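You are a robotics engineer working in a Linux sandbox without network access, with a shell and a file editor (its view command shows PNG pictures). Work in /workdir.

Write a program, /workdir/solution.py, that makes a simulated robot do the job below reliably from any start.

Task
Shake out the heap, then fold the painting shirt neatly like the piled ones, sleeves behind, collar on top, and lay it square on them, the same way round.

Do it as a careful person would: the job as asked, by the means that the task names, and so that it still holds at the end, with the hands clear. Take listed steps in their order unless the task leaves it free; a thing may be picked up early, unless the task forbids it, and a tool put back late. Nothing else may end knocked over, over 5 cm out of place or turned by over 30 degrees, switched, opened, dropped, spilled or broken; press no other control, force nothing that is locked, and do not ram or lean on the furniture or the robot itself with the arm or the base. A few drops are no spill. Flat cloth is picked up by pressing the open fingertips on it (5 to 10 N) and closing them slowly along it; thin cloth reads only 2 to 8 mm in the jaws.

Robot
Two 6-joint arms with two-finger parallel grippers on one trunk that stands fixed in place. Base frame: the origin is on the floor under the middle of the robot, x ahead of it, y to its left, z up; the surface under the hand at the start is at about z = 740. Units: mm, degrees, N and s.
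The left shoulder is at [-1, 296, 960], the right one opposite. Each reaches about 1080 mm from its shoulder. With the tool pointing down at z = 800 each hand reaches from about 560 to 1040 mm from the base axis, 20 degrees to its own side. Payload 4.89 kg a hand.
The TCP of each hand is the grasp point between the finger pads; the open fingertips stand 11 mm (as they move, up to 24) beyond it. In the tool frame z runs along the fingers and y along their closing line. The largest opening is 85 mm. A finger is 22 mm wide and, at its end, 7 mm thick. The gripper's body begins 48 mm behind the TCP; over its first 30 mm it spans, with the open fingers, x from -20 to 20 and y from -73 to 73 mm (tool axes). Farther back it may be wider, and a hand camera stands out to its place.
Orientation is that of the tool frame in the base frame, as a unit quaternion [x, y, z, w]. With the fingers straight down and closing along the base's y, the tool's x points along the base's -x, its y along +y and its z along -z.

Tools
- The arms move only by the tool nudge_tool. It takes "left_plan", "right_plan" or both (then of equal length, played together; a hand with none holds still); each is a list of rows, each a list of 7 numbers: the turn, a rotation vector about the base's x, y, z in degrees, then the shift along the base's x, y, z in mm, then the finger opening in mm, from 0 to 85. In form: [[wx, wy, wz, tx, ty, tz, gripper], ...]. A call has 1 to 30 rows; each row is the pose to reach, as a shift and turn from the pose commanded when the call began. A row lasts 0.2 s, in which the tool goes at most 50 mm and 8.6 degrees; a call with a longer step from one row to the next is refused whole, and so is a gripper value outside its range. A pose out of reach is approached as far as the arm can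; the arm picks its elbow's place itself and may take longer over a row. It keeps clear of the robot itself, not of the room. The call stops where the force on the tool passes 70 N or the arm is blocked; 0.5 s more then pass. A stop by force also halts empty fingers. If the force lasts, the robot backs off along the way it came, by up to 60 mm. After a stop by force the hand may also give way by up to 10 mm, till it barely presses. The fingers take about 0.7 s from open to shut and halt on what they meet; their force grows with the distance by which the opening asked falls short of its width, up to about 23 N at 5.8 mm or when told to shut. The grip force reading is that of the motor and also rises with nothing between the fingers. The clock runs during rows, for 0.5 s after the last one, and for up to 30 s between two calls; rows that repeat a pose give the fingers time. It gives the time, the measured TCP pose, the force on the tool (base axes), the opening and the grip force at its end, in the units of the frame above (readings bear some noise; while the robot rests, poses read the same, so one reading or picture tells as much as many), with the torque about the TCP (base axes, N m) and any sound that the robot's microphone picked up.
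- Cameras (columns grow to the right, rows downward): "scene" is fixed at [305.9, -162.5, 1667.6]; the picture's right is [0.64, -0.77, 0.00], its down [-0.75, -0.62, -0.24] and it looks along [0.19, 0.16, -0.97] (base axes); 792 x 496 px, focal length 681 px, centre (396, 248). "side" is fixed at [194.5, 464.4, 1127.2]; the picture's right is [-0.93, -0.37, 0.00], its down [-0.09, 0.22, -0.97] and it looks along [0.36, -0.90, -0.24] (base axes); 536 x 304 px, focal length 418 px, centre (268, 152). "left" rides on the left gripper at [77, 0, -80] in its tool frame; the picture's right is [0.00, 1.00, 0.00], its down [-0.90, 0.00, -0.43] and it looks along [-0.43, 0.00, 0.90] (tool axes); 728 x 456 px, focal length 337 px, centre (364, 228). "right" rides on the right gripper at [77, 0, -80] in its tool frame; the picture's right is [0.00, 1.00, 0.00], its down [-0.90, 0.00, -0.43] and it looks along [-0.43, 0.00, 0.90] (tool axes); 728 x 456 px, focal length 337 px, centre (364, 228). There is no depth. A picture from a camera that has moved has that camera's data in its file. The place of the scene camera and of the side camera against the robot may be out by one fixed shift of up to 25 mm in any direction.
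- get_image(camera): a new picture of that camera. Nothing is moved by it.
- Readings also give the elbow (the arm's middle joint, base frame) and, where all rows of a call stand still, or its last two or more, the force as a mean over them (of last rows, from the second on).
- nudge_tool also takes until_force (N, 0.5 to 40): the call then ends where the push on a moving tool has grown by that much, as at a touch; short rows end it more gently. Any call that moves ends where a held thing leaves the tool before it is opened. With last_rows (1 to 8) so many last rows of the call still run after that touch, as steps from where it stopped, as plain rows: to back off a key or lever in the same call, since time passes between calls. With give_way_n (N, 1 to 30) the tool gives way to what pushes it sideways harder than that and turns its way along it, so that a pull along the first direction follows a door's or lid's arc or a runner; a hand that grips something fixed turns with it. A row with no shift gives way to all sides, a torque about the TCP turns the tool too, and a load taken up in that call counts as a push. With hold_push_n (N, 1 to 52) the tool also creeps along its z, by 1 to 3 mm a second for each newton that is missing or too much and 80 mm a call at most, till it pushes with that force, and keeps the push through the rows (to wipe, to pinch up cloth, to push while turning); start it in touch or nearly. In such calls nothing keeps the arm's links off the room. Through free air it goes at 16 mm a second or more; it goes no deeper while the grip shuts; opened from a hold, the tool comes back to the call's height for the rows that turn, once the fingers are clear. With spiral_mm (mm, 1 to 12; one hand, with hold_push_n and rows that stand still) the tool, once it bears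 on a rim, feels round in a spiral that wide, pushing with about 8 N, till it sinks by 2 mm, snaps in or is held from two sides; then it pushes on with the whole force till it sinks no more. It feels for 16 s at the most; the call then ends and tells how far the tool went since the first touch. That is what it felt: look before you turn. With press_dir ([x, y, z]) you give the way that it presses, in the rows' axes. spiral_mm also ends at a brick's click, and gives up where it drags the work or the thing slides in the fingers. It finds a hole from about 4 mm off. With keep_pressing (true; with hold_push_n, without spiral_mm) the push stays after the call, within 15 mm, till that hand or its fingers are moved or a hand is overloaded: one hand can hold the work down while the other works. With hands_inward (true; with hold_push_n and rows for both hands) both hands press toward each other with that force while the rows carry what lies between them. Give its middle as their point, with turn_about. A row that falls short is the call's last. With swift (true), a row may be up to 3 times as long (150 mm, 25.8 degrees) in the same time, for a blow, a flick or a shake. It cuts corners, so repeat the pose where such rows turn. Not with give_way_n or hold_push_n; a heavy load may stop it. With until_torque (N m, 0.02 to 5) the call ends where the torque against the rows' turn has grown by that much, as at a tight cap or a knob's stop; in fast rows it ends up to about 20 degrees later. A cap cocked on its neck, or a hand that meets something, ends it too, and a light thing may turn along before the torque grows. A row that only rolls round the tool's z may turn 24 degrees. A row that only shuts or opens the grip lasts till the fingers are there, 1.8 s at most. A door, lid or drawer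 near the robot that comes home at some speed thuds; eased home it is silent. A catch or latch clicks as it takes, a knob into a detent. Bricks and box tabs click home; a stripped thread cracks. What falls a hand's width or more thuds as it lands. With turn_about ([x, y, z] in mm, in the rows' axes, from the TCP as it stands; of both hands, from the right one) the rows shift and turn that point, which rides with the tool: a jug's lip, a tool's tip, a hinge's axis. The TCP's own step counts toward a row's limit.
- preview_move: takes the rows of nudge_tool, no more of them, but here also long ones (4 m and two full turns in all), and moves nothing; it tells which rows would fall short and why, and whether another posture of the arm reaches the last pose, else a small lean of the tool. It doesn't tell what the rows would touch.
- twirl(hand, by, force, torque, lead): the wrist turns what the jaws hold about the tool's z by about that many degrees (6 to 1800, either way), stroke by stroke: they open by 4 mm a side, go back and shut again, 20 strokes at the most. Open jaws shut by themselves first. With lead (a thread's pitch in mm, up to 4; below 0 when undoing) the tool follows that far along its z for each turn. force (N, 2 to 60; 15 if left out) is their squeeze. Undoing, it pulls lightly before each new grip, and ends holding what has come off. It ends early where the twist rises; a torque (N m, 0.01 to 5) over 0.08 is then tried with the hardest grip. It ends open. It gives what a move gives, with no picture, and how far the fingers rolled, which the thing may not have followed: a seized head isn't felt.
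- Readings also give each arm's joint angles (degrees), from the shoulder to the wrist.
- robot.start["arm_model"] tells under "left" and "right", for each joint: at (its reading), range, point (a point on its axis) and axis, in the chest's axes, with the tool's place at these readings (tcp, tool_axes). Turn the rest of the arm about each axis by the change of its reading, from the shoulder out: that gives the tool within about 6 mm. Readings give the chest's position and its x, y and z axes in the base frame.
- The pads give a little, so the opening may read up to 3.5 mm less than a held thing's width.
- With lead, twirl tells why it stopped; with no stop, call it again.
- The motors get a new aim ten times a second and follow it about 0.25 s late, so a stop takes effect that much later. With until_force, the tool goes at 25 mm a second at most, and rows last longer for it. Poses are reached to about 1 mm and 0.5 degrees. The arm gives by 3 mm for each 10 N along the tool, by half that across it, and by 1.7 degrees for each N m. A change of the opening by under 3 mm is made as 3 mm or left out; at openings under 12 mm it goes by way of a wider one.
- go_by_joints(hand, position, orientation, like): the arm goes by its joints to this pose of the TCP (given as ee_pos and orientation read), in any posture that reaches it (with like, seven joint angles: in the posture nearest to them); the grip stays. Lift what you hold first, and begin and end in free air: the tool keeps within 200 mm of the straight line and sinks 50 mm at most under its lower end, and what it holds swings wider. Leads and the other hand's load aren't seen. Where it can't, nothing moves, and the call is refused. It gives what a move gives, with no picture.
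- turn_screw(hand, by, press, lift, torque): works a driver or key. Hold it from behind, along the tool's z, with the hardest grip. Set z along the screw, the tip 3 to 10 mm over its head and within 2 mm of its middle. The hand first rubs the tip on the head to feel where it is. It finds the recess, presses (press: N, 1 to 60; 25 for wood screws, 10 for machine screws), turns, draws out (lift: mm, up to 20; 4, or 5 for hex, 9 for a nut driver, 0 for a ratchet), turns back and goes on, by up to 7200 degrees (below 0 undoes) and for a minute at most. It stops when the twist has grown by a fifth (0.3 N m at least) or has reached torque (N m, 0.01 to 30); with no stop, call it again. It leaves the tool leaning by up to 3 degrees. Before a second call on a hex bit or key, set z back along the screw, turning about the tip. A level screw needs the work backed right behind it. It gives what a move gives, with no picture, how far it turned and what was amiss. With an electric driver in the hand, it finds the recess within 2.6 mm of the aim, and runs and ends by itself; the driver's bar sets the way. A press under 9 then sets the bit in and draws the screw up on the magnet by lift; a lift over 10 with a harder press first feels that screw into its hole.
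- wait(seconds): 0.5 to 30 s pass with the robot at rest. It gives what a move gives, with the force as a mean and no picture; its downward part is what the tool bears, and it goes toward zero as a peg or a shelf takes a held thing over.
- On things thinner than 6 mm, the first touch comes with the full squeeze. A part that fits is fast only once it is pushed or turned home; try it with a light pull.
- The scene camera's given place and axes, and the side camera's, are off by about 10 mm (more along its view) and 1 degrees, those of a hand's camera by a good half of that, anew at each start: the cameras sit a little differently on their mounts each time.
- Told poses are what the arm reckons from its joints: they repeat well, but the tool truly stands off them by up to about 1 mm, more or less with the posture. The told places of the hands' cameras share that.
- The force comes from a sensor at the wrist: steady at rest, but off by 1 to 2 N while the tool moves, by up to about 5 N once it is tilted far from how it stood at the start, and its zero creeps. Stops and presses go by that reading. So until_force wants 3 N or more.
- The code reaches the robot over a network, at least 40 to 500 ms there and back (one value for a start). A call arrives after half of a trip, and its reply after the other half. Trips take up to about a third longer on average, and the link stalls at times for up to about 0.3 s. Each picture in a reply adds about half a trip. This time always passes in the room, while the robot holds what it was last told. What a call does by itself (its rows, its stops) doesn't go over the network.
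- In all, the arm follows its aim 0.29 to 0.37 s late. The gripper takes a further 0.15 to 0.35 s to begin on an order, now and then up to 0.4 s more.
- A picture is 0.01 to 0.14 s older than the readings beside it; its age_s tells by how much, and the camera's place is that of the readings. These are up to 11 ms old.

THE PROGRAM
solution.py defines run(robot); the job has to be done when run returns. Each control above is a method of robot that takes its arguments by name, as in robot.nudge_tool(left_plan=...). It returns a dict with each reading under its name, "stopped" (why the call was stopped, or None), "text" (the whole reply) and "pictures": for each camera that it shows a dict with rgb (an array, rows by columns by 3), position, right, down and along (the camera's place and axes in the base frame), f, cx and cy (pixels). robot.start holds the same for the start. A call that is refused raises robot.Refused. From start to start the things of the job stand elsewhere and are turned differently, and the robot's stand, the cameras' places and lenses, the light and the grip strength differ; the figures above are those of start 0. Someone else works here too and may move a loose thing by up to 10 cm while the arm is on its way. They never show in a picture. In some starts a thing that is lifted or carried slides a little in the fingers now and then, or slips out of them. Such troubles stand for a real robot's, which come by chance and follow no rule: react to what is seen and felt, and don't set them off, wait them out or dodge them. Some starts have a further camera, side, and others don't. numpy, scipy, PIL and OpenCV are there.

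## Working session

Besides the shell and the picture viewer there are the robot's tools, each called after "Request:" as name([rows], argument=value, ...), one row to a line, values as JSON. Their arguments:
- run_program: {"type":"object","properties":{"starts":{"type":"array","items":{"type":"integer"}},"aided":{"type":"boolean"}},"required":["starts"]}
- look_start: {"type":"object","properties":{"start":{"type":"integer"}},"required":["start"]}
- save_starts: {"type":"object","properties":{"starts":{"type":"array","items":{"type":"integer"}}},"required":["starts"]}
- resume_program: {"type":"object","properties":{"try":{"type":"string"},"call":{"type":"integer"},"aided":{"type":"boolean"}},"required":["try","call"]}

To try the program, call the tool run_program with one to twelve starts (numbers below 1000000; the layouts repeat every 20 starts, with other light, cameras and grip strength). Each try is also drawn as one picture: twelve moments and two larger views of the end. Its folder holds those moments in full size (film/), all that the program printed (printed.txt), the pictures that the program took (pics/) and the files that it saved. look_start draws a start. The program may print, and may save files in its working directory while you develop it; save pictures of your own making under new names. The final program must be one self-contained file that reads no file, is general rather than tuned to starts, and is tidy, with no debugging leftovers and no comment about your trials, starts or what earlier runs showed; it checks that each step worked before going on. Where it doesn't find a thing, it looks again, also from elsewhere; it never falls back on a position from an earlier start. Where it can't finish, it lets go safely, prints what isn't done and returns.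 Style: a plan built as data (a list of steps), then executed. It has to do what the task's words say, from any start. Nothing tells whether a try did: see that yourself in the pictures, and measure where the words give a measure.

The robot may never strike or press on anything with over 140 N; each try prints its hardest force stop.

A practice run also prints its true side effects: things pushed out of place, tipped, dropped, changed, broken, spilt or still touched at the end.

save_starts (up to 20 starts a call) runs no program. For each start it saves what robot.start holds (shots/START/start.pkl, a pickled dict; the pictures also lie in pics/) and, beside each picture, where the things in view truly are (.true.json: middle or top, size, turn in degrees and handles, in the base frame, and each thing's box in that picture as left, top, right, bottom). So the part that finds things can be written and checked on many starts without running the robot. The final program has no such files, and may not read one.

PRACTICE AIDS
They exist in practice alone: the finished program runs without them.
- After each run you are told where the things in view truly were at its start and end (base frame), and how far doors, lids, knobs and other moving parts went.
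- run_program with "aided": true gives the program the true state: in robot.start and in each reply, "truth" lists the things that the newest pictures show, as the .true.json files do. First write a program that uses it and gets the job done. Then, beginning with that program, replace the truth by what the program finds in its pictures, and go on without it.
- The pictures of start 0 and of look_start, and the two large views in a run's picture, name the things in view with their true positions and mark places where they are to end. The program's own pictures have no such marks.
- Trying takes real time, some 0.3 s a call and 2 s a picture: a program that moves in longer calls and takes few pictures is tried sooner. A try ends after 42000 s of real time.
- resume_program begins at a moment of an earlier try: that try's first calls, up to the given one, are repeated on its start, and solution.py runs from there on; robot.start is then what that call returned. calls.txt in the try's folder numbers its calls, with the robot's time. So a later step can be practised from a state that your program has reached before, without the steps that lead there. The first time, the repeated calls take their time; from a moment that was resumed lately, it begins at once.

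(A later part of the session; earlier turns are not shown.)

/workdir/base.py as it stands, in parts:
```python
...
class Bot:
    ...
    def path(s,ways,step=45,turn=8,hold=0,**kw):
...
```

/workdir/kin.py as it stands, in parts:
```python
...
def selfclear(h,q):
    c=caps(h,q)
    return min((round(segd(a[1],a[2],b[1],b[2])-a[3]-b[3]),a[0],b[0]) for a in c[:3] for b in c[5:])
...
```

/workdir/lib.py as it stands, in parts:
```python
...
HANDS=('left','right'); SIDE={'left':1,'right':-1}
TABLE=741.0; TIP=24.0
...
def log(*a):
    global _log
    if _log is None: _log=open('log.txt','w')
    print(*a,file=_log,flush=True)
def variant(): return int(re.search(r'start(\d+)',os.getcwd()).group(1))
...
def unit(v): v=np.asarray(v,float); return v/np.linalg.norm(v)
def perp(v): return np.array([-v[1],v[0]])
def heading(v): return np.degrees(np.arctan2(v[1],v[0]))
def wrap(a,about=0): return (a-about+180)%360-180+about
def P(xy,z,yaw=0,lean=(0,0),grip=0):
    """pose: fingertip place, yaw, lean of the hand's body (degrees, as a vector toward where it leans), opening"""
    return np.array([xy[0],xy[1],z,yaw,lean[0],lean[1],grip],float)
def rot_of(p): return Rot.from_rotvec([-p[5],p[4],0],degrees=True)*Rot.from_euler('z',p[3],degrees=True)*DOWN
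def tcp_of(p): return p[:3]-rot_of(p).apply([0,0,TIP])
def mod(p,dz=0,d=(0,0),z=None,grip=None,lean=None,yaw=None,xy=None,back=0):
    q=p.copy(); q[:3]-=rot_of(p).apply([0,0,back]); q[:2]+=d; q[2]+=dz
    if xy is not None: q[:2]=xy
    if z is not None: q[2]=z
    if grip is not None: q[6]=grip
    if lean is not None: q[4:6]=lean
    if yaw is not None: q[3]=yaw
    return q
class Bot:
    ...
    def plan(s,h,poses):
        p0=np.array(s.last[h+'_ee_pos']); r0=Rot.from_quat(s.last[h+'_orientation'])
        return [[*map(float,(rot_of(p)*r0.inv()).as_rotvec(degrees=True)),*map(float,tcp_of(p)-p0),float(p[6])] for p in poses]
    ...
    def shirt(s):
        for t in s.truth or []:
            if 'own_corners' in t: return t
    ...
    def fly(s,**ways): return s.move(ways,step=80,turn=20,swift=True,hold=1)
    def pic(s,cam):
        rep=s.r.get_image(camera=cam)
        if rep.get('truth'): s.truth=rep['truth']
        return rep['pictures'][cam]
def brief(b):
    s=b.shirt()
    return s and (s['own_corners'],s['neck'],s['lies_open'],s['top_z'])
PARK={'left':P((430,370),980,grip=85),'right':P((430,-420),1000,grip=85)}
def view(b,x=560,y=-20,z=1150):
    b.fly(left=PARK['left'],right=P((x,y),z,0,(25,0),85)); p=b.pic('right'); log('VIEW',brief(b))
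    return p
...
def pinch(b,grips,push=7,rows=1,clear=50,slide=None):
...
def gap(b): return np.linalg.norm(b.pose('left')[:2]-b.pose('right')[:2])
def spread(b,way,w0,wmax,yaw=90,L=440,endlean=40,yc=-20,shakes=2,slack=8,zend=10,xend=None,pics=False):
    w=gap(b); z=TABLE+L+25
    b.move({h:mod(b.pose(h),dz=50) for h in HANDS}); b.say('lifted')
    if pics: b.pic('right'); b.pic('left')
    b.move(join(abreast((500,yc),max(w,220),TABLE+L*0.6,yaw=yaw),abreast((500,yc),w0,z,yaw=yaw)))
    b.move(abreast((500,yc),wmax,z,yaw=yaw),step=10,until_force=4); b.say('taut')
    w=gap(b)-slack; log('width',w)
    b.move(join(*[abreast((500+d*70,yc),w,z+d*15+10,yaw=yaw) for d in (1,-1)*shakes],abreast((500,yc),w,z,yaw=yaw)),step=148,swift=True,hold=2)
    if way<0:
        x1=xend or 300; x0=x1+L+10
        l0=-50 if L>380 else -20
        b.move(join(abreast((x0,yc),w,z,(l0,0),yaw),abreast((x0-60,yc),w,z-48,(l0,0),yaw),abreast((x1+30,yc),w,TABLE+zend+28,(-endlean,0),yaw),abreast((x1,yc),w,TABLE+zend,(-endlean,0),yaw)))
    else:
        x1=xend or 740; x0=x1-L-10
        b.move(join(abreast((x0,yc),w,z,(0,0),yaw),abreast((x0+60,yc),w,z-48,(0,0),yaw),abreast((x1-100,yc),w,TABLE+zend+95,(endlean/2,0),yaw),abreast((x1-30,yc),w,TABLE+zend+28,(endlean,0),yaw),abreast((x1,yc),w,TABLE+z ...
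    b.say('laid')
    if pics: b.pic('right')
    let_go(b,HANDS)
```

View /workdir/runs/010_start1/film.png

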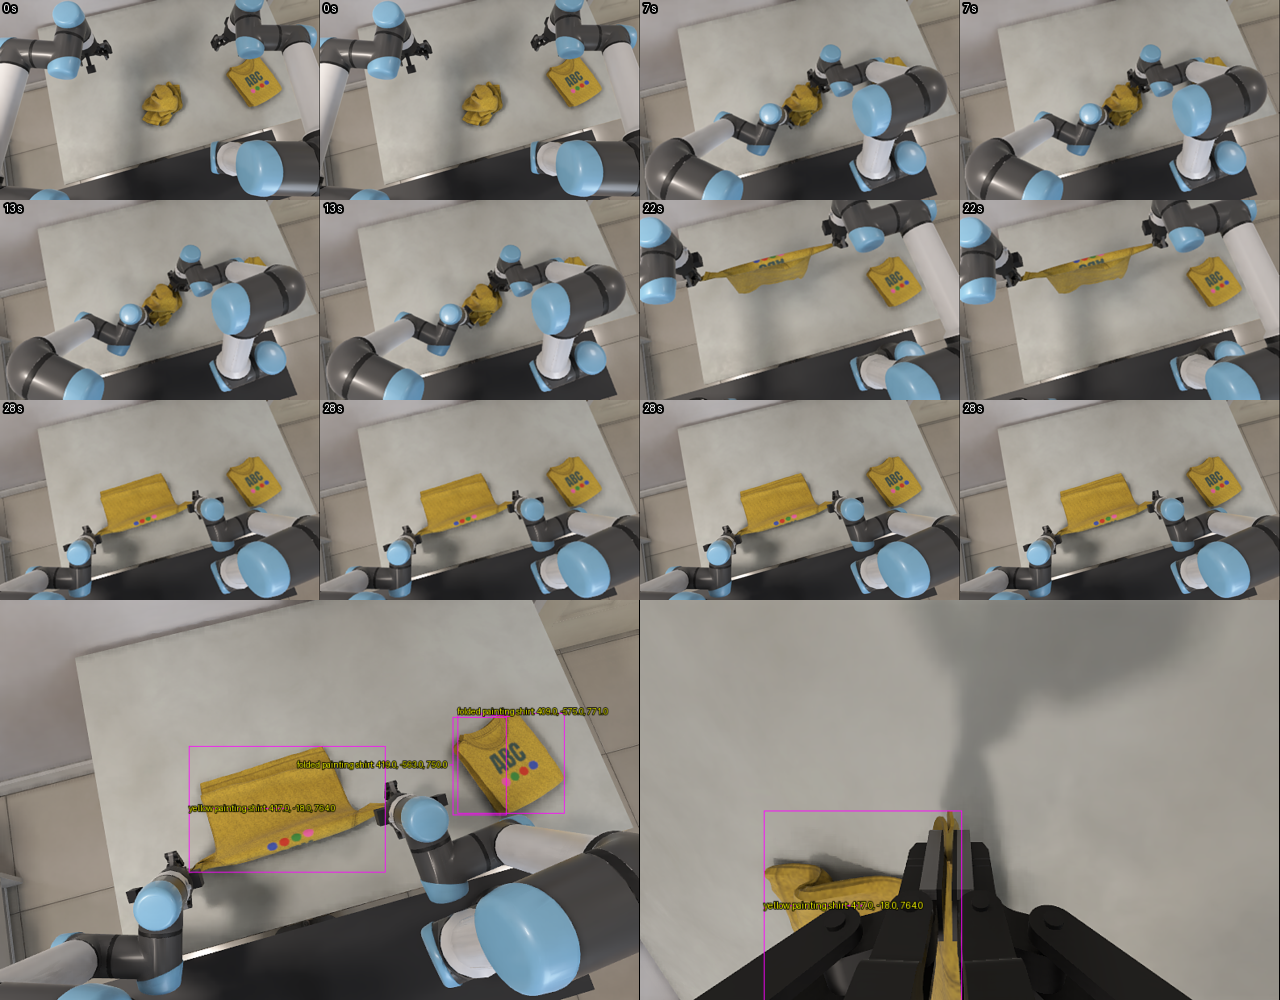

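```bash
cd /workdir; cat > exp.py <<'EOF'
def run(robot):
    b=Bot(robot)
    b.fly(left=PARK['left'],right=P((500,-420),950))
    first=True
    for lean in ((0,0),(-20,0),(-40,0),(25,0),(0,40),(0,-40)):
      for yaw in (90,0):
        out=[]
        for y in (-20,-100,-170,-250,-420,-550):
            xs=np.arange(560,150,-15)
            poses=[P((560,y),900,yaw,lean),P((560,y),752,yaw,lean)]+[P((x,y),752,yaw,lean) for x in xs[1:]]
            rep=robot.preview_move(right_plan=b.plan('right',poses))
            if first: log({k:v for k,v in rep.items() if k!='pictures'}); first=False
            log(lean,yaw,y,rep['text'][:300].replace('\n',' '))
EOF
cat lib.py exp.py > solution.py
```

```text
(no output)
```

Request:
run_program(starts=[1])

```text
start 1: the program ran to its end; ended at 14 s after 73 calls; force stops 0; side effects: none; picture: runs/011_start1/film.png
truly, at the start (base frame, mm): yellow painting shirt middle [417.0, -129.0, 772.0], its own corners (two of the hem, then the upper outer ends) [[496.0, -124.0, 741.0], [424.0, -133.0, 741.0], [368.0, -31.0, 741.0], [472.0, -206.0, 741.0]], the middle of its top edge [333.0, -107.0, 745.0], 20% lying open; folded painting shirt middle [409.0, -575.0, 771.0], turned -74.0 degrees; folded painting shirt middle [419.0, -563.0, 750.0], turned -77.0 degrees
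truly, at the end (base frame, mm): yellow painting shirt middle [417.0, -129.0, 772.0], its own corners (two of the hem, then the upper outer ends) [[496.0, -124.0, 741.0], [424.0, -133.0, 741.0], [368.0, -31.0, 741.0], [472.0, -206.0, 741.0]], the middle of its top edge [333.0, -107.0, 745.0], 20% lying open; folded painting shirt middle [409.0, -575.0, 771.0], turned -74.0 degrees; folded painting shirt middle [419.0, -563.0, 750.0], turned -77.0 degrees
```

```bash
cd /workdir; head -c 5000 runs/011_start1/log.txt
```

```text
{'stopped': None, 'text': "right hand would fall short: row 27, 28, 29 (row 27: the arm would meet the robot's body; short by 8.0 mm and 0.0 degrees; no clear posture reaches the last pose from here)", 'right hand would fall short': "row 27, 28, 29 (row 27: the arm would meet the robot's body; short by 8.0 mm and 0.0 degrees; no clear posture reaches the last pose from here)"}
(0, 0) 90 -20 right hand would fall short: row 27, 28, 29 (row 27: the arm would meet the robot's body; short by 8.0 mm and 0.0 degrees; no clear posture reaches the last pose from here)
(0, 0) 90 -100 right hand would fall short: row 27, 28, 29 (row 27: the arm would meet the robot's body; short by 8.0 mm and 0.0 degrees; no clear posture reaches the last pose from here)
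(0, 0) 90 -170 right hand would fall short: row 27, 28, 29 (row 27: the arm would meet the robot's body; short by 8.0 mm and 0.0 degrees; no clear posture reaches the last pose from here)
(0, 0) 90 -250 right hand would fall short: row 22, 23, 24, 25, 26, 27, 28, 29 (row 22: the arm would meet the robot's body; short by 13.0 mm and 0.0 degrees; no clear posture reaches the last pose from here)
(0, 0) 90 -420 right hand would fall short: row 18, 19, 20, 21, 22, 23, 24, 25, 26, 27, 28, 29 (row 18: the arm would meet the robot's body; short by 12.0 mm and 0.0 degrees; no clear posture reaches the last pose from here)
(0, 0) 90 -550 right hand would fall short: row 20, 21, 22, 23, 24, 25, 26, 27, 28, 29 (row 20: the arm would meet the robot's body; short by 9.0 mm and 0.0 degrees; no clear posture reaches the last pose from here)
(0, 0) 0 -20 right hand would fall short: row 28, 29 (row 28: the arm would meet the robot's body; short by 8.0 mm and 0.0 degrees; no clear posture reaches the last pose from here)
(0, 0) 0 -100 right hand would fall short: row 28, 29 (row 28: the arm would meet the robot's body; short by 8.0 mm and 0.0 degrees; no clear posture reaches the last pose from here)
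(0, 0) 0 -170 right hand would fall short: row 28, 29 (row 28: the arm would meet the robot's body; short by 8.0 mm and 0.0 degrees; no clear posture reaches the last pose from here)
(0, 0) 0 -250 right hand would fall short: row 22, 23, 24, 25, 26, 27, 28, 29 (row 22: the arm would meet the robot's body; short by 11.0 mm and 0.0 degrees; no clear posture reaches the last pose from here)
(0, 0) 0 -420 right hand would fall short: row 18, 19, 20, 21, 22, 23, 24, 25, 26, 27, 28, 29 (row 18: the arm would meet the robot's body; short by 12.0 mm and 0.0 degrees; no clear posture reaches the last pose from here)
(0, 0) 0 -550 right hand would fall short: row 20, 21, 22, 23, 24, 25, 26, 27, 28, 29 (row 20: the arm would meet the robot's body; short by 9.0 mm and 0.0 degrees; no clear posture reaches the last pose from here)
(-20, 0) 90 -20 right hand would fall short: row 25, 26, 27, 28, 29 (row 25: the arm would meet the robot's body; short by 15.0 mm and 0.0 degrees; no clear posture reaches the last pose from here)
(-20, 0) 90 -100 right hand would fall short: row 25, 26, 27, 28, 29 (row 25: the arm would meet the robot's body; short by 16.0 mm and 0.0 degrees; no clear posture reaches the last pose from here)
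(-20, 0) 90 -170 right hand would fall short: row 21, 22, 23, 24, 25, 26, 27, 28, 29 (row 21: the arm would meet the robot's body; short by 7.0 mm and 0.0 degrees; no clear posture reaches the last pose from here)
(-20, 0) 90 -250 right hand would fall short: row 15, 16, 17, 18, 19, 20, 21, 22, 23, 24, 25, 26, 27, 28, 29 (row 15: the arm would meet the robot's body; short by 10.0 mm and 0.0 degrees; no clear posture reaches the last pose from here)
(-20, 0) 90 -420 right hand would fall short: row 11, 12, 13, 14, 15, 16, 17, 18, 19, 20, 21, 22, 23, 24, 25, 26, 27, 28, 29 (row 11: the arm would meet the robot's body; short by 8.0 mm and 0.0 degrees; no clear posture reaches the last pose from here)
(-20, 0) 90 -550 right hand would fall short: row 13, 14, 15, 16, 17, 18, 19, 20, 21, 22, 23, 24, 25, 26, 27, 28, 29 (row 13: the arm would meet the robot's body; short by 7.0 mm and 0.0 degrees; no clear posture reaches the last pose from here)
(-20, 0) 0 -20 right hand would fall short: row 27, 28, 29 (row 27: the arm would meet the robot's body; short by 10.0 mm and 0.0 degrees; no clear posture reaches the last pose from here)
(-20, 0) 0 -100 right hand would fall short: row 27, 28, 29 (row 27: the arm would meet the robot's body; short by 10.0 mm and 0.0 degrees; no clear posture reaches the last pose from here)
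(-20, 0) 0 -170 right hand would fall short: row 21, 22, 23, 24, 25, 26, 27, 28, 29 (row 21: the arm would meet the robot's body; short by 5.0 mm and 0.0 degrees; no clear posture reaches the last pose from here)
(-20, 0) 0 -250 right hand would fall short: row 15, 16, 17, 18, 19, 20, 21, 22, 23, 24, 25, 26, 27, 28, 29 (row 15: the arm would meet the robot's body; short by 9.0 mm and 0.0 degrees; no clear posture reaches the last pose from here)
(-20, 0) 0 -420 right hand would 
```

```bash
cd /workdir; cat > tmp/reach.py <<'EOF'
import re,sys; sys.path.insert(0,'/workdir')
from lib import *; import kin
for l in open('runs/011_start1/log.txt').readlines()[1:]:
    m=re.match(r'\((-?\d+), (-?\d+)\) (\d+) (-?\d+) (.*)',l); lx,ly,yaw,y=map(int,m.groups()[:4]); t=m.group(5)
    r=re.search(r'\(row (\d+): ([^;]*); short by ([\d.]+)',t)
    if not r: print(lx,ly,yaw,y,t[:100]); continue
    x=560-15*(int(r.group(1))-2)+float(r.group(3))
    p=P((x,y),752,yaw,(lx,ly)); q,e=kin.ik('right',tcp_of(p),rot_of(p))
    _,_,pts,_=kin.fk('right',q)
    print(lx,ly,yaw,y,'x',round(x),r.group(2)[-12:],np.round(q).astype(int),kin.selfclear('right',q),'rad',np.round(np.linalg.norm(pts[3:,:2]-[60,-420],axis=1)))
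EOF
python3 tmp/reach.py
```

```text
0 0 90 -20 x 193 robot's body [ 53  17 136 153  90 -37] (168, 'upper', 'w1') rad [300. 328. 421.]
0 0 90 -100 x 193 robot's body [ 45   9 148 157  90 -45] (104, 'upper', 'w1') rad [220. 257. 346.]
0 0 90 -170 x 193 robot's body [ 34   2 158 159  90 -56] (35, 'base', 'w1') rad [150. 201. 283.]
0 0 90 -250 x 273 robot's body [  9   0 159 159  90 -81] (23, 'base', 'w1') rad [138. 192. 273.]
0 0 90 -420 x 332 robot's body [ -30    0  160  159   90 -120] (22, 'base', 'w1') rad [137. 191. 272.]
0 0 90 -550 x 299 robot's body [ -58    0  160  159   90 -148] (22, 'base', 'w1') rad [137. 192. 272.]
0 0 0 -20 x 178 robot's body [ 55  16 137 153  90  55] (164, 'upper', 'w1') rad [295. 324. 417.]
0 0 0 -100 x 178 robot's body [ 47   9 149 158  90  47] (99, 'base', 'w1') rad [214. 252. 341.]
0 0 0 -170 x 178 robot's body [ 36   1 159 159  90  36] (27, 'base', 'w1') rad [142. 195. 276.]
0 0 0 -250 x 271 robot's body [  9   0 160 159  90   9] (21, 'base', 'w1') rad [136. 191. 271.]
0 0 0 -420 x 332 robot's body [-30   0 160 159  90 -30] (22, 'base', 'w1') rad [137. 191. 272.]
0 0 0 -550 x 299 robot's body [-58   0 160 159  90 -58] (22, 'base', 'w1') rad [137. 191. 272.]
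-20 0 90 -20 x 230 robot's body [ 60  22 139 171 107 -32] (154, 'upper', 'w1') rad [287. 316. 416.]
-20 0 90 -100 x 231 robot's body [ 52  18 151 182 106 -40] (85, 'upper', 'w1') rad [204. 244. 340.]
-20 0 90 -170 x 282 robot's body [ 34  18 159 194 101 -58] (38, 'base', 'w1') rad [153. 203. 300.]
-20 0 90 -250 x 375 robot's body [  9  20 159 198  93 -82] (38, 'base', 'w1') rad [153. 204. 309.]
-20 0 90 -420 x 433 robot's body [ -28   18  159  195   81 -117] (38, 'base', 'w1') rad [153. 203. 316.]
-20 0 90 -550 x 402 robot's body [ -56   15  159  185   74 -144] (36, 'base', 'w1') rad [151. 202. 313.]
-20 0 0 -20 x 195 robot's body [ 64  21 140 170 108  63] (150, 'upper', 'w1') rad [281. 311. 408.]
-20 0 0 -100 x 195 robot's body [ 58  16 152 180 107  56] (79, 'upper', 'w1') rad [196. 237. 329.]
-20 0 0 -170 x 280 robot's body [ 34  18 159 194 101  33] (37, 'base', 'w1') rad [152. 202. 299.]
-20 0 0 -250 x 374 robot's body [  9  20 159 198  93   8] (38, 'base', 'w1') rad [152. 203. 308.]
-20 0 0 -420 x 433 robot's body [-28  18 159 195  81 -27] (38, 'base', 'w1') rad [153. 203. 316.]
-20 0 0 -550 x 402 robot's body [-56  15 159 185  74 -54] (36, 'base', 'w1') rad [151. 202. 313.]
-40 0 90 -20 x 268 robot's body [ 65  34 139 193 126 -31] (154, 'upper', 'w1') rad [285. 314. 413.]
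-40 0 90 -100 x 268 robot's body [ 59  36 151 210 123 -38] (86, 'base', 'w1') rad [201. 242. 336.]
-40 0 90 -170 x 326 robot's body [ 39  44 158 236 114 -58] (33, 'base', 'w1') rad [148. 199. 296.]
-40 0 90 -250 x 431 robot's body [ 10  47 157 244  96 -83] (34, 'base', 'w1') rad [149. 200. 314.]
-40 0 90 -420 x 494 robot's body [ -31   46  158  240   71 -114] (31, 'base', 'w1') rad [145. 198. 327.]
-40 0 90 -550 x 467 robot's body [ -59   40  160  223   57 -142] (27, 'base', 'w1') rad [142. 195. 327.]
-40 0 0 -20 x 321 robot's body [ 58  36 137 197 123  51] (164, 'upper', 'w1') rad [296. 325. 429.]
-40 0 0 -100 x 321 robot's body [ 51  37 149 214 120  43] (100, 'upper', 'w1') rad [216. 254. 355.]
-40 0 0 -170 x 323 robot's body [ 40  45 158 236 114  32] (32, 'base', 'w1') rad [146. 198. 295.]
-40 0 0 -250 x 430 robot's body [ 10  47 158 244  96   7] (33, 'base', 'w1') rad [148. 200. 313.]
-40 0 0 -420 x 494 robot's body [-31  46 158 240  71 -24] (31, 'base', 'w1') rad [145. 198. 327.]
-40 0 0 -550 x 467 robot's body [-59  40 160 223  57 -52] (27, 'base', 'w1') rad [142. 195. 327.]
25 0 90 -20 x 171 robot's body [ 44  19 130 130  73 -49] (199, 'upper', 'w1') rad [343. 369. 439.]
25 0 90 -100 x 171 robot's body [ 35  12 140 131  76 -58] (149, 'upper', 'w1') rad [273. 304. 368.]
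25 0 90 -170 x 171 robot's body [ 25   5 148 131  80 -67] (102, 'base', 'w1') rad [215. 254. 309.]
25 0 90 -250 x 171 robot's body [  9  -3 156 128  86 -82] (43, 'base', 'w1') rad [156. 206. 248.]
25 0 90 -420 x 213 robot's body [ -30   -5  159  132  102 -118] (23, 'base', 'w1') rad [137. 191. 223.]
25 0 90 -550 x 188 robot's body [ -58    1  159  146  111 -145] (27, 'base', 'w1') rad [141. 195. 237.]
25 0 0 -20 x 174 robot's body [ 44  20 129 130  73  41] (200, 'upper', 'w1') rad [345. 370. 440.]
25 0 0 -100 x 174 robot's body [ 35  12 140 131  76  32] (151, 'upper', 'w1') rad [275. 306. 369.]
25 0 0 -170 x 174 robot's body [ 24   6 148 130  80  22] (104, 'base', 'w1') rad [218. 255. 310.]
25 0 0 -250 x 174 robot's body [  9  -3 156 128  86   8] (46, 'base', 'w1') rad [159. 208. 251.]
25 0 0 -420 x 213 robot's body [-30  -5 159 132 102 -28] (23, 'base', 'w1') rad [137. 191. 223.]
25 0 0 -550 x 189 robot's body [-58   1 159 146 111 -55] (28, 'base', 'w1') rad [142. 195. 238.]
0 40 90 -20 x 213 robot's body [ 62  34 105 103 108 -22] (276, 'upper', 'w1') rad [495. 513. 529.]
0 40 90 -100 x 213 robot's body [ 58  27 119 110 110 -26] (241, 'upper', 'w1') rad [415. 436. 453.]
0 40 90 -170 x 213 robot's body [ 53  22 130 118 113 -30] (198, 'upper', 'w1') rad [344. 369. 388.]
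0 40 90 -250 x 213 robot's body [ 45  16 142 127 117 -38] (138, 'upper', 'w1') rad [263. 295. 316.]
0 40 90 -420 x 284 robot's body [  9  19 159 171 129 -78] (34, 'base', 'w1') rad [149. 200. 248.]
0 40 90 -550 x 335 robot's body [ -20   35  159  210  127 -116] (33, 'base', 'w1') rad [148. 199. 276.]
0 40 0 -20 x 181 robot's body [ 65  33 106 102 106  70] (274, 'upper', 'w1') rad [488. 506. 521.]
0 40 0 -100 x 181 robot's body [ 61  26 120 110 108  67] (237, 'upper', 'w1') rad [407. 428. 443.]
0 40 0 -170 x 181 robot's body [ 56  21 131 117 111  63] (193, 'upper', 'w1') rad [335. 361. 377.]
0 40 0 -250 x 181 robot's body [ 49  14 144 126 115  56] (129, 'upper', 'w1') rad [252. 285. 302.]
0 40 0 -420 x 283 robot's body [  9  19 160 172 129  12] (33, 'base', 'w1') rad [148. 200. 247.]
0 40 0 -550 x 335 robot's body [-20  35 159 211 127 -26] (33, 'base', 'w1') rad [148. 199. 276.]
0 -40 90 -20 x 214 robot's body [ 27  38 159 218  55 -56] (33, 'base', 'w1') rad [148. 200. 331.]
0 -40 90 -100 x 304 robot's body [  3  26 159 188  50 -85] (38, 'base', 'w1') rad [153. 203. 324.]
0 -40 90 -170 x 328 robot's body [ -12   18  160  167   51 -106] (32, 'base', 'w1') rad [147. 199. 304.]
0 -40 90 -250 x 336 robot's body [ -29   10  159  147   56 -126] (34, 'base', 'w1') rad [149. 200. 283.]
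0 -40 90 -420 x 249 robot's body [ -74    0  159  120   80 -167] (24, 'base', 'w1') rad [139. 193. 217.]
0 -40 90 -550 x 223 he shoulder) [ -85   11  145  116   87 -175] (120, 'upper', 'w1') rad [238. 273. 287.]
0 -40 0 -20 x 204 robot's body [ 28  39 160 220  55  35] (27, 'base', 'w1') rad [142. 195. 327.]
0 -40 0 -100 x 303 robot's body [  3  26 159 188  50   5] (37, 'base', 'w1') rad [152. 202. 323.]
0 -40 0 -170 x 328 robot's body [-12  18 160 167  51 -16] (32, 'base', 'w1') rad [147. 199. 304.]
0 -40 0 -250 x 336 robot's body [-29  10 159 147  56 -36] (34, 'base', 'w1') rad [149. 200. 283.]
0 -40 0 -420 x 249 robot's body [-74   0 159 120  80 -77] (24, 'base', 'w1') rad [139. 193. 217.]
0 -40 0 -550 x 176 robot's body [-93   8 148 117  92 -93] (95, 'base', 'grip') rad [217. 255. 264.]
```

```bash
cd /workdir; sed -i 's/yc=-20,shakes/yc=0,shakes/; s/x1=xend or 300; x0=x1+L+10/x1=xend or 318; x0=x1+L+5/' lib.py
cat > exp.py <<'EOF'
def hem_grips(b,V):
    s=b.shirt(); oc=np.array(s['own_corners'])[:2,:2]; L,R=sorted(oc,key=lambda p:-p[1]); l=unit(L-R); a=perp(l)
    if a@((L+R)/2-np.array(s['centre'][:2]))<0: a=-a
    th=wrap(heading(l)-90)
    op,inset,ln,yaw,side,sl=[(40,12,0,90,14,0),(40,0,0,90,14,0),(60,0,0,90,14,0),(30,-22,35,90,14,30),(40,9,30,0,10,0),(44,8,0,45,12,0)][V]
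    g={h:P(c-a*inset-l*SIDE[h]*side,TABLE,th-SIDE[h]*yaw,a*ln,op) for h,c in (('left',L),('right',R))}
    return g,a,yaw,({h:-a*sl for h in HANDS} if sl else None)
def open_heap(b):
    b.fly(left=PARK['left'],right=P((540,-130),1150,0,(25,0),85)); b.pic('right'); log(brief(b))
    s=b.shirt(); c=np.array(s['centre'][:2]); T=sorted(np.array(s['own_corners'])[2:,:2],key=lambda p:-p[1]); l=unit(T[0]-T[1]); th=wrap(heading(l)-90)
    g={h:P(t-l*SIDE[h]*4,TABLE+2,th-SIDE[h]*90,l*SIDE[h]*12,36) for h,t in zip(HANDS,T)}
    b.fly(**{h:mod(p,z=900) for h,p in g.items()})
    pinch(b,g)
    spread(b,-1,360,520,L=340,endlean=0,xend=340,zend=25)
    view(b)
def run(robot):
    b=Bot(robot); n=variant(); V=n%6
    try:
        open_heap(b)
        for k in range(2):
            g,a,yaw,sl=hem_grips(b,V)
            b.fly(**{h:mod(p,z=880) for h,p in g.items()})
            pinch(b,g,slide=sl)
            way=-1 if a[0]>0 else 1
            spread(b,way,250,340,yaw=yaw,endlean=33 if (yaw==0 and way<0) else 38,pics=True,L=425)
            view(b)
    except Trouble as e: print('trouble',e); log('trouble',e)
EOF
cat lib.py exp.py > solution.py
```

```text
(no output)
```

Request:
run_program(starts=[0,1,2,3,4,5,6,7,8,9,10,11], aided=true)

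```text
start 0: the program ran to its end; ended at 49 s after 25 calls; force stops 0; side effects: none; picture: runs/012_start0/film.png
truly, at the start (base frame, mm): yellow painting shirt middle [467.0, -179.0, 772.0], its own corners (two of the hem, then the upper outer ends) [[546.0, -174.0, 741.0], [474.0, -183.0, 741.0], [418.0, -81.0, 741.0], [522.0, -256.0, 741.0]], the middle of its top edge [383.0, -157.0, 745.0], 20% lying open; folded painting shirt middle [446.0, -648.0, 771.0], turned -104.0 degrees; folded painting shirt middle [456.0, -648.0, 750.0], turned -107.0 degrees
truly, at the end (base frame, mm): yellow painting shirt middle [505.0, -2.0, 745.0], its own corners (two of the hem, then the upper outer ends) [[300.0, -167.0, 758.0], [294.0, 133.0, 763.0], [584.0, 205.0, 747.0], [576.0, -180.0, 754.0]], the middle of its top edge [709.0, 7.0, 742.0], 91% lying open
trouble left short

start 1: the program ran to its end; ended at 31 s after 14 calls; force stops 0; side effects: none; picture: runs/012_start1/film.png
truly, at the start (base frame, mm): yellow painting shirt middle [417.0, -129.0, 772.0], its own corners (two of the hem, then the upper outer ends) [[496.0, -124.0, 741.0], [424.0, -133.0, 741.0], [368.0, -31.0, 741.0], [472.0, -206.0, 741.0]], the middle of its top edge [333.0, -107.0, 745.0], 20% lying open; folded painting shirt middle [409.0, -575.0, 771.0], turned -74.0 degrees; folded painting shirt middle [419.0, -563.0, 750.0], turned -77.0 degrees
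truly, at the end (base frame, mm): yellow painting shirt middle [402.0, -1.0, 748.0], its own corners (two of the hem, then the upper outer ends) [[565.0, -170.0, 742.0], [562.0, 139.0, 742.0], [345.0, 231.0, 750.0], [323.0, -202.0, 754.0]], the middle of its top edge [431.0, -2.0, 742.0], 61% lying open
trouble stopped in row 2 (right hand): the arm was blocked; the commanded pose is now the measured one

start 2: the program ran to its end; ended at 34 s after 14 calls; force stops 0; side effects: none; picture: runs/012_start2/film.png
truly, at the start (base frame, mm): yellow painting shirt middle [417.0, -129.0, 772.0], its own corners (two of the hem, then the upper outer ends) [[496.0, -125.0, 741.0], [424.0, -133.0, 741.0], [368.0, -31.0, 741.0], [472.0, -206.0, 741.0]], the middle of its top edge [333.0, -107.0, 745.0], 20% lying open; folded painting shirt middle [403.0, -513.0, 771.0], turned -56.0 degrees; folded painting shirt middle [408.0, -508.0, 750.0], turned -59.0 degrees
truly, at the end (base frame, mm): yellow painting shirt middle [402.0, -39.0, 749.0], its own corners (two of the hem, then the upper outer ends) [[572.0, -178.0, 742.0], [563.0, 131.0, 742.0], [315.0, 177.0, 749.0], [327.0, -220.0, 761.0]], the middle of its top edge [430.0, -34.0, 743.0], 62% lying open
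trouble stopped in row 2 (right hand): the arm was blocked; the commanded pose is now the measured one

start 3: the program ran to its end; ended at 28 s after 14 calls; force stops 0; side effects: none; picture: runs/012_start3/film.png
truly, at the start (base frame, mm): yellow painting shirt middle [417.0, -129.0, 772.0], its own corners (two of the hem, then the upper outer ends) [[496.0, -124.0, 741.0], [424.0, -133.0, 741.0], [368.0, -31.0, 741.0], [472.0, -206.0, 741.0]], the middle of its top edge [333.0, -107.0, 745.0], 20% lying open; folded painting shirt middle [382.0, -560.0, 771.0], turned -75.0 degrees; folded painting shirt middle [392.0, -548.0, 750.0], turned -78.0 degrees
truly, at the end (base frame, mm): yellow painting shirt middle [402.0, -6.0, 749.0], its own corners (two of the hem, then the upper outer ends) [[561.0, -175.0, 742.0], [577.0, 126.0, 742.0], [348.0, 233.0, 741.0], [315.0, -210.0, 749.0]], the middle of its top edge [404.0, 7.0, 742.0], 62% lying open
trouble stopped in row 3 (right hand): the arm was blocked; the commanded pose is now the measured one

start 4: the program ran to its end; ended at 30 s after 14 calls; force stops 0; side effects: none; picture: runs/012_start4/film.png
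truly, at the start (base frame, mm): yellow painting shirt middle [417.0, -129.0, 772.0], its own corners (two of the hem, then the upper outer ends) [[496.0, -124.0, 741.0], [424.0, -133.0, 741.0], [368.0, -31.0, 741.0], [472.0, -206.0, 741.0]], the middle of its top edge [333.0, -107.0, 745.0], 20% lying open; folded painting shirt middle [355.0, -460.0, 771.0], turned -85.0 degrees; folded painting shirt middle [367.0, -452.0, 750.0], turned -87.0 degrees
truly, at the end (base frame, mm): yellow painting shirt middle [403.0, -6.0, 748.0], its own corners (two of the hem, then the upper outer ends) [[569.0, -175.0, 742.0], [555.0, 140.0, 742.0], [346.0, 226.0, 752.0], [313.0, -205.0, 748.0]], the middle of its top edge [433.0, -6.0, 742.0], 60% lying open; washing tub middle [851.0, -63.0, 1405.0], turned -93.0 degrees
trouble stopped in row 2 (right hand): the arm was blocked; the commanded pose is now the measured one

start 5: the program ran to its end; ended at 83 s after 39 calls; force stops 0; side effects: shirt is still touched; picture: runs/012_start5/film.png
truly, at the start (base frame, mm): yellow painting shirt middle [473.0, -211.0, 772.0], its own corners (two of the hem, then the upper outer ends) [[394.0, -215.0, 741.0], [466.0, -207.0, 741.0], [523.0, -309.0, 741.0], [418.0, -134.0, 741.0]], the middle of its top edge [557.0, -233.0, 745.0], 20% lying open; folded painting shirt middle [466.0, -688.0, 771.0], turned -114.0 degrees; folded painting shirt middle [475.0, -684.0, 750.0], turned -117.0 degrees
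truly, at the end (base frame, mm): yellow painting shirt middle [559.0, -11.0, 746.0], its own corners (two of the hem, then the upper outer ends) [[766.0, 132.0, 775.0], [751.0, -135.0, 778.0], [473.0, -187.0, 747.0], [474.0, 155.0, 748.0]], the middle of its top edge [360.0, -9.0, 744.0], 87% lying open
trouble left short

start 6: the program ran to its end; ended at 28 s after 14 calls; force stops 0; side effects: none; picture: runs/012_start6/film.png
truly, at the start (base frame, mm): yellow painting shirt middle [417.0, -129.0, 772.0], its own corners (two of the hem, then the upper outer ends) [[496.0, -124.0, 741.0], [424.0, -133.0, 741.0], [368.0, -31.0, 741.0], [472.0, -206.0, 741.0]], the middle of its top edge [333.0, -107.0, 745.0], 20% lying open; folded painting shirt middle [372.0, -481.0, 771.0], turned -102.0 degrees; folded painting shirt middle [382.0, -483.0, 750.0], turned -104.0 degrees
truly, at the end (base frame, mm): yellow painting shirt middle [403.0, -3.0, 749.0], its own corners (two of the hem, then the upper outer ends) [[570.0, -167.0, 742.0], [560.0, 146.0, 744.0], [340.0, 224.0, 755.0], [322.0, -209.0, 750.0]], the middle of its top edge [433.0, 0.0, 743.0], 61% lying open
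trouble stopped in row 2 (right hand): the arm was blocked; the commanded pose is now the measured one

start 7: the program ran to its end; ended at 28 s after 14 calls; force stops 0; side effects: none; picture: runs/012_start7/film.png
truly, at the start (base frame, mm): yellow painting shirt middle [423.0, -111.0, 772.0], its own corners (two of the hem, then the upper outer ends) [[344.0, -115.0, 741.0], [416.0, -107.0, 741.0], [472.0, -209.0, 741.0], [368.0, -34.0, 741.0]], the middle of its top edge [507.0, -133.0, 745.0], 20% lying open; folded painting shirt middle [356.0, -473.0, 771.0], turned -92.0 degrees; folded painting shirt middle [366.0, -472.0, 750.0], turned -95.0 degrees
truly, at the end (base frame, mm): yellow painting shirt middle [392.0, 5.0, 748.0], its own corners (two of the hem, then the upper outer ends) [[542.0, 158.0, 744.0], [542.0, -148.0, 742.0], [338.0, -224.0, 748.0], [327.0, 195.0, 763.0]], the middle of its top edge [430.0, 1.0, 746.0], 58% lying open
trouble stopped in row 2 (right hand): the arm was blocked; the commanded pose is now the measured one

start 8: the program ran to its end; ended at 33 s after 14 calls; force stops 0; side effects: none; picture: runs/012_start8/film.png
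truly, at the start (base frame, mm): yellow painting shirt middle [417.0, -129.0, 772.0], its own corners (two of the hem, then the upper outer ends) [[496.0, -124.0, 741.0], [424.0, -133.0, 741.0], [368.0, -31.0, 741.0], [472.0, -206.0, 741.0]], the middle of its top edge [333.0, -107.0, 745.0], 20% lying open; folded painting shirt middle [394.0, -504.0, 771.0], turned -80.0 degrees; folded painting shirt middle [405.0, -492.0, 750.0], turned -83.0 degrees
truly, at the end (base frame, mm): yellow painting shirt middle [400.0, -39.0, 749.0], its own corners (two of the hem, then the upper outer ends) [[579.0, -176.0, 742.0], [552.0, 137.0, 742.0], [305.0, 178.0, 750.0], [340.0, -227.0, 758.0]], the middle of its top edge [433.0, -32.0, 742.0], 61% lying open
trouble stopped in row 3 (right hand): the arm was blocked; the commanded pose is now the measured one

start 9: the program ran to its end; ended at 36 s after 14 calls; force stops 0; side effects: none; picture: runs/012_start9/film.png
truly, at the start (base frame, mm): yellow painting shirt middle [417.0, -129.0, 772.0], its own corners (two of the hem, then the upper outer ends) [[496.0, -124.0, 741.0], [424.0, -133.0, 741.0], [368.0, -31.0, 741.0], [472.0, -206.0, 741.0]], the middle of its top edge [333.0, -107.0, 745.0], 20% lying open; folded painting shirt middle [329.0, -493.0, 771.0], turned -82.0 degrees; folded painting shirt middle [341.0, -483.0, 750.0], turned -85.0 degrees
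truly, at the end (base frame, mm): yellow painting shirt middle [402.0, -36.0, 748.0], its own corners (two of the hem, then the upper outer ends) [[577.0, -171.0, 742.0], [564.0, 127.0, 747.0], [316.0, 184.0, 749.0], [332.0, -224.0, 757.0]], the middle of its top edge [430.0, -31.0, 742.0], 60% lying open
trouble stopped in row 2 (right hand): the arm was blocked; the commanded pose is now the measured one

start 10: the program ran to its end; ended at 27 s after 14 calls; force stops 0; side effects: none; picture: runs/012_start10/film.png
truly, at the start (base frame, mm): yellow painting shirt middle [423.0, -111.0, 772.0], its own corners (two of the hem, then the upper outer ends) [[344.0, -115.0, 741.0], [416.0, -107.0, 741.0], [472.0, -209.0, 741.0], [368.0, -34.0, 741.0]], the middle of its top edge [507.0, -133.0, 745.0], 20% lying open; folded painting shirt middle [385.0, -490.0, 771.0], turned -105.0 degrees; folded painting shirt middle [394.0, -490.0, 750.0], turned -108.0 degrees
truly, at the end (base frame, mm): yellow painting shirt middle [386.0, -1.0, 749.0], its own corners (two of the hem, then the upper outer ends) [[537.0, 152.0, 744.0], [553.0, -136.0, 742.0], [337.0, -226.0, 748.0], [322.0, 201.0, 756.0]], the middle of its top edge [427.0, -10.0, 746.0], 59% lying open
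trouble stopped in row 2 (right hand): the arm was blocked; the commanded pose is now the measured one

start 11: the program ran to its end; ended at 89 s after 39 calls; force stops 0; side effects: shirt is still touched; picture: runs/012_start11/film.png
truly, at the start (base frame, mm): yellow painting shirt middle [423.0, -111.0, 772.0], its own corners (two of the hem, then the upper outer ends) [[344.0, -115.0, 741.0], [416.0, -107.0, 741.0], [472.0, -209.0, 741.0], [368.0, -34.0, 741.0]], the middle of its top edge [507.0, -133.0, 745.0], 20% lying open; folded painting shirt middle [405.0, -538.0, 771.0], turned -121.0 degrees; folded painting shirt middle [413.0, -536.0, 750.0], turned -123.0 degrees
truly, at the end (base frame, mm): yellow painting shirt middle [609.0, 22.0, 753.0], its own corners (two of the hem, then the upper outer ends) [[755.0, 143.0, 779.0], [754.0, -132.0, 751.0], [478.0, -154.0, 769.0], [510.0, 178.0, 754.0]], the middle of its top edge [468.0, 43.0, 744.0], 59% lying open
trouble left short
```

```bash
cd /workdir; for i in 1 3 7; do tail -n 3 runs/012_start$i/log.txt | cut -c1-300; done;  for i in 0 5 11; do grep -A1 -E "SHORT|pinched|width" runs/012_start$i/log.txt | cut -c1-220; done
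```

```text
VIEW ([[565.0, -170.0, 742.0], [562.0, 139.0, 742.0], [345.0, 231.0, 750.0], [323.0, -202.0, 754.0]], [431.0, -2.0, 742.0], 0.61, 779.0)
[STOPPED] t=30.8 stop=stopped in row 2 (right hand): the arm was blocked; the commanded pose is now the measured one l:[434, 361, 977, -3, 0, 0] F[-0.6, -0.2, -0.1] g40.0 r:[559, -23, 1145, 2, 24, 0] F[-0.3, 1.9, 1.8] g45.2
trouble stopped in row 2 (right hand): the arm was blocked; the commanded pose is now the measured one
VIEW ([[561.0, -175.0, 742.0], [577.0, 126.0, 742.0], [348.0, 233.0, 741.0], [315.0, -210.0, 749.0]], [404.0, 7.0, 742.0], 0.62, 774.0)
[STOPPED] t=28.1 stop=stopped in row 3 (right hand): the arm was blocked; the commanded pose is now the measured one l:[441, 354, 975, -6, 2, 0] F[-0.4, -0.5, -0.5] g29.9 r:[557, -25, 1142, 6, 25, 0] F[-0.6, 0.0, -0.2] g29.9
trouble stopped in row 3 (right hand): the arm was blocked; the commanded pose is now the measured one
VIEW ([[542.0, 158.0, 744.0], [542.0, -148.0, 742.0], [338.0, -224.0, 748.0], [327.0, 195.0, 763.0]], [430.0, 1.0, 746.0], 0.58, 776.0)
[STOPPED] t=28.2 stop=stopped in row 2 (right hand): the arm was blocked; the commanded pose is now the measured one l:[433, 364, 978, -3, 0, 0] F[0.4, 0.8, -0.6] g45.2 r:[560, -22, 1145, 2, 25, 0] F[-1.1, 1.0, 0.9] g45.2
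trouble stopped in row 2 (right hand): the arm was blocked; the commanded pose is now the measured one
[pinched] t=9.8 stop=None l:[421, -85, 745, -60, -6, 10] F[-0.1, 1.9, 7.0] g4.4 r:[521, -253, 744, 121, 6, -11] F[0.2, -1.3, 7.0] g4.4
[lifted] t=11.0 stop=None l:[421, -84, 792, -60, -6, 10] F[0.1, 0.0, -1.4] g4.4 r:[520, -253, 792, 121, 6, -10] F[0.5, -0.5, -1.1] g4.4
--
width 422.2340519619574
[laid] t=22.8 stop=None l:[339, 211, 766, -90, 0, 0] F[0.7, -1.2, -0.3] g3.9 r:[339, -211, 766, 90, 0, 0] F[0.8, 1.3, -0.6] g3.6
--
[pinched] t=33.3 stop=None l:[550, 126, 742, -88, 0, 0] F[-0.3, 0.9, 6.6] g3.6 r:[559, -157, 742, 92, 0, 0] F[-0.4, 0.3, 6.1] g3.1
[lifted] t=34.4 stop=None l:[549, 126, 789, -88, 0, 1] F[0.6, 0.0, -0.3] g3.6 r:[559, -157, 789, 92, 0, 0] F[0.9, 0.1, -1.2] g3.1
--
width 310.26602118758575
[laid] t=47.2 stop=None l:[317, 155, 753, -90, -38, 0] F[1.8, -2.6, 0.2] g3.1 r:[318, -156, 752, 90, -38, 0] F[0.7, 3.6, 0.2] g3.1
[SHORT] t=49.3 stop=None l:[296, 156, 821, -90, -38, 0] F[1.5, -0.3, -0.7] g23.9 r:[296, -156, 801, 90, -38, 0] F[0.6, 1.2, 0.3] g23.9
left [296. 155. 857. -90. -38.  -0.  24.] time: 49.3
--
left_grip_width: 23.9
left_gripper_force: 0.0
[pinched] t=9.2 stop=None l:[420, -138, 744, -59, -6, 11] F[-0.8, -0.2, 8.2] g4.4 r:[521, -305, 745, 121, 6, -10] F[0.4, 0.7, 5.6] g4.4
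[lifted] t=10.4 stop=None l:[420, -137, 791, -59, -6, 10] F[0.5, -0.7, -0.3] g4.4 r:[520, -305, 792, 121, 6, -10] F[1.0, -0.2, -1.2] g4.4
--
width 419.5641527939564
[laid] t=23.0 stop=None l:[339, 210, 766, -90, 0, 0] F[0.4, -2.4, 0.7] g3.9 r:[339, -210, 766, 90, 0, 0] F[0.4, 1.5, -1.0] g3.9
--
[pinched] t=35.9 stop=None l:[529, 154, 742, -43, 0, 0] F[-0.3, -2.9, 5.4] g3.7 r:[539, -119, 742, 47, 0, 0] F[-1.7, 3.0, 6.5] g4.4
[lifted] t=37.2 stop=None l:[529, 154, 790, -43, 0, 0] F[0.5, -3.7, 0.2] g3.7 r:[538, -120, 789, 47, 0, 0] F[-0.8, 3.0, -0.9] g4.4
--
width 270.96700677624386
[laid] t=50.0 stop=None l:[318, 136, 752, -45, -38, 0] F[0.2, -3.0, -1.2] g3.7 r:[318, -136, 752, 45, -38, 0] F[-3.1, 2.3, 3.4] g4.4
--
[pinched] t=65.6 stop=None l:[302, 130, 742, -47, 0, 0] F[0.5, -0.7, 7.3] g3.9 r:[294, -113, 742, 43, 0, 0] F[-1.7, 0.7, 11.3] g5.5
[lifted] t=67.5 stop=None l:[301, 130, 790, -47, 0, 0] F[0.0, -1.0, 0.5] g3.9 r:[293, -114, 790, 43, 0, 0] F[0.1, 0.5, -0.5] g2.8
--
width 261.3787766010823
[laid] t=80.3 stop=None l:[739, 130, 751, -45, 38, 0] F[-0.7, -1.6, 2.7] g3.9 r:[739, -131, 751, 45, 38, 0] F[2.3, 0.5, -1.4] g2.8
[SHORT] t=82.9 stop=None l:[752, 130, 775, -45, 38, 0] F[-0.9, 0.1, 1.5] g23.9 r:[752, -131, 775, 45, 38, 0] F[2.5, -1.2, -1.4] g23.9
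left [760. 130. 854. -45.  38.   0.  24.] time: 82.9
--
left_grip_width: 23.9
left_gripper_force: 0.0
[pinched] t=10.4 stop=None l:[371, -38, 744, -59, -6, 11] F[0.7, 0.4, 7.1] g4.4 r:[470, -206, 746, 121, 6, -10] F[-0.2, -0.2, 6.8] g3.6
[lifted] t=11.7 stop=None l:[371, -37, 791, -59, -6, 10] F[0.5, -0.2, -0.9] g4.4 r:[471, -206, 794, 121, 6, -10] F[0.5, 0.3, 0.7] g3.6
--
width 420.93384772355125
[laid] t=24.0 stop=None l:[339, 210, 767, -90, 0, 0] F[0.3, -1.8, -0.1] g4.0 r:[339, -210, 767, 90, 0, 0] F[1.4, 1.3, -0.3] g3.6
--
[pinched] t=39.6 stop=None l:[535, 146, 742, -46, 0, 0] F[0.8, -3.5, 6.4] g4.4 r:[530, -121, 742, 44, 0, 0] F[-0.2, 1.8, 6.6] g3.6
[lifted] t=40.9 stop=None l:[535, 147, 789, -46, 0, 0] F[0.0, -1.6, -0.3] g4.4 r:[529, -121, 788, 44, 0, 0] F[0.4, 2.2, -0.6] g3.6
--
width 268.9305011373891
[laid] t=54.0 stop=None l:[317, 135, 753, -45, -38, 0] F[1.5, -1.4, 0.5] g4.4 r:[317, -135, 752, 45, -38, 0] F[0.4, -1.3, -1.6] g3.6
--
[pinched] t=71.6 stop=None l:[331, 125, 744, -43, 0, 0] F[-0.4, -3.0, 6.4] g8.7 r:[338, -123, 744, 47, 0, -1] F[0.1, 5.2, 7.3] g3.2
[lifted] t=73.6 stop=None l:[330, 126, 792, -43, 0, 0] F[0.3, -3.3, -0.2] g5.1 r:[337, -124, 792, 47, 0, 0] F[0.6, 3.0, -0.7] g3.2
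--
width 251.77211954640399
[laid] t=86.3 stop=None l:[740, 126, 754, -45, 38, 0] F[2.2, -3.9, 3.6] g5.1 r:[740, -126, 752, 45, 38, 0] F[2.0, 5.8, 0.2] g3.2
[SHORT] t=88.6 stop=None l:[750, 126, 771, -45, 38, 0] F[1.6, -0.6, 1.2] g23.9 r:[750, -126, 769, 45, 38, 0] F[1.9, 3.4, -1.5] g23.9
left [762. 126. 857. -45.  38.  -0.  24.] time: 88.6
--
left_grip_width: 23.9
left_gripper_force: 0.0
```

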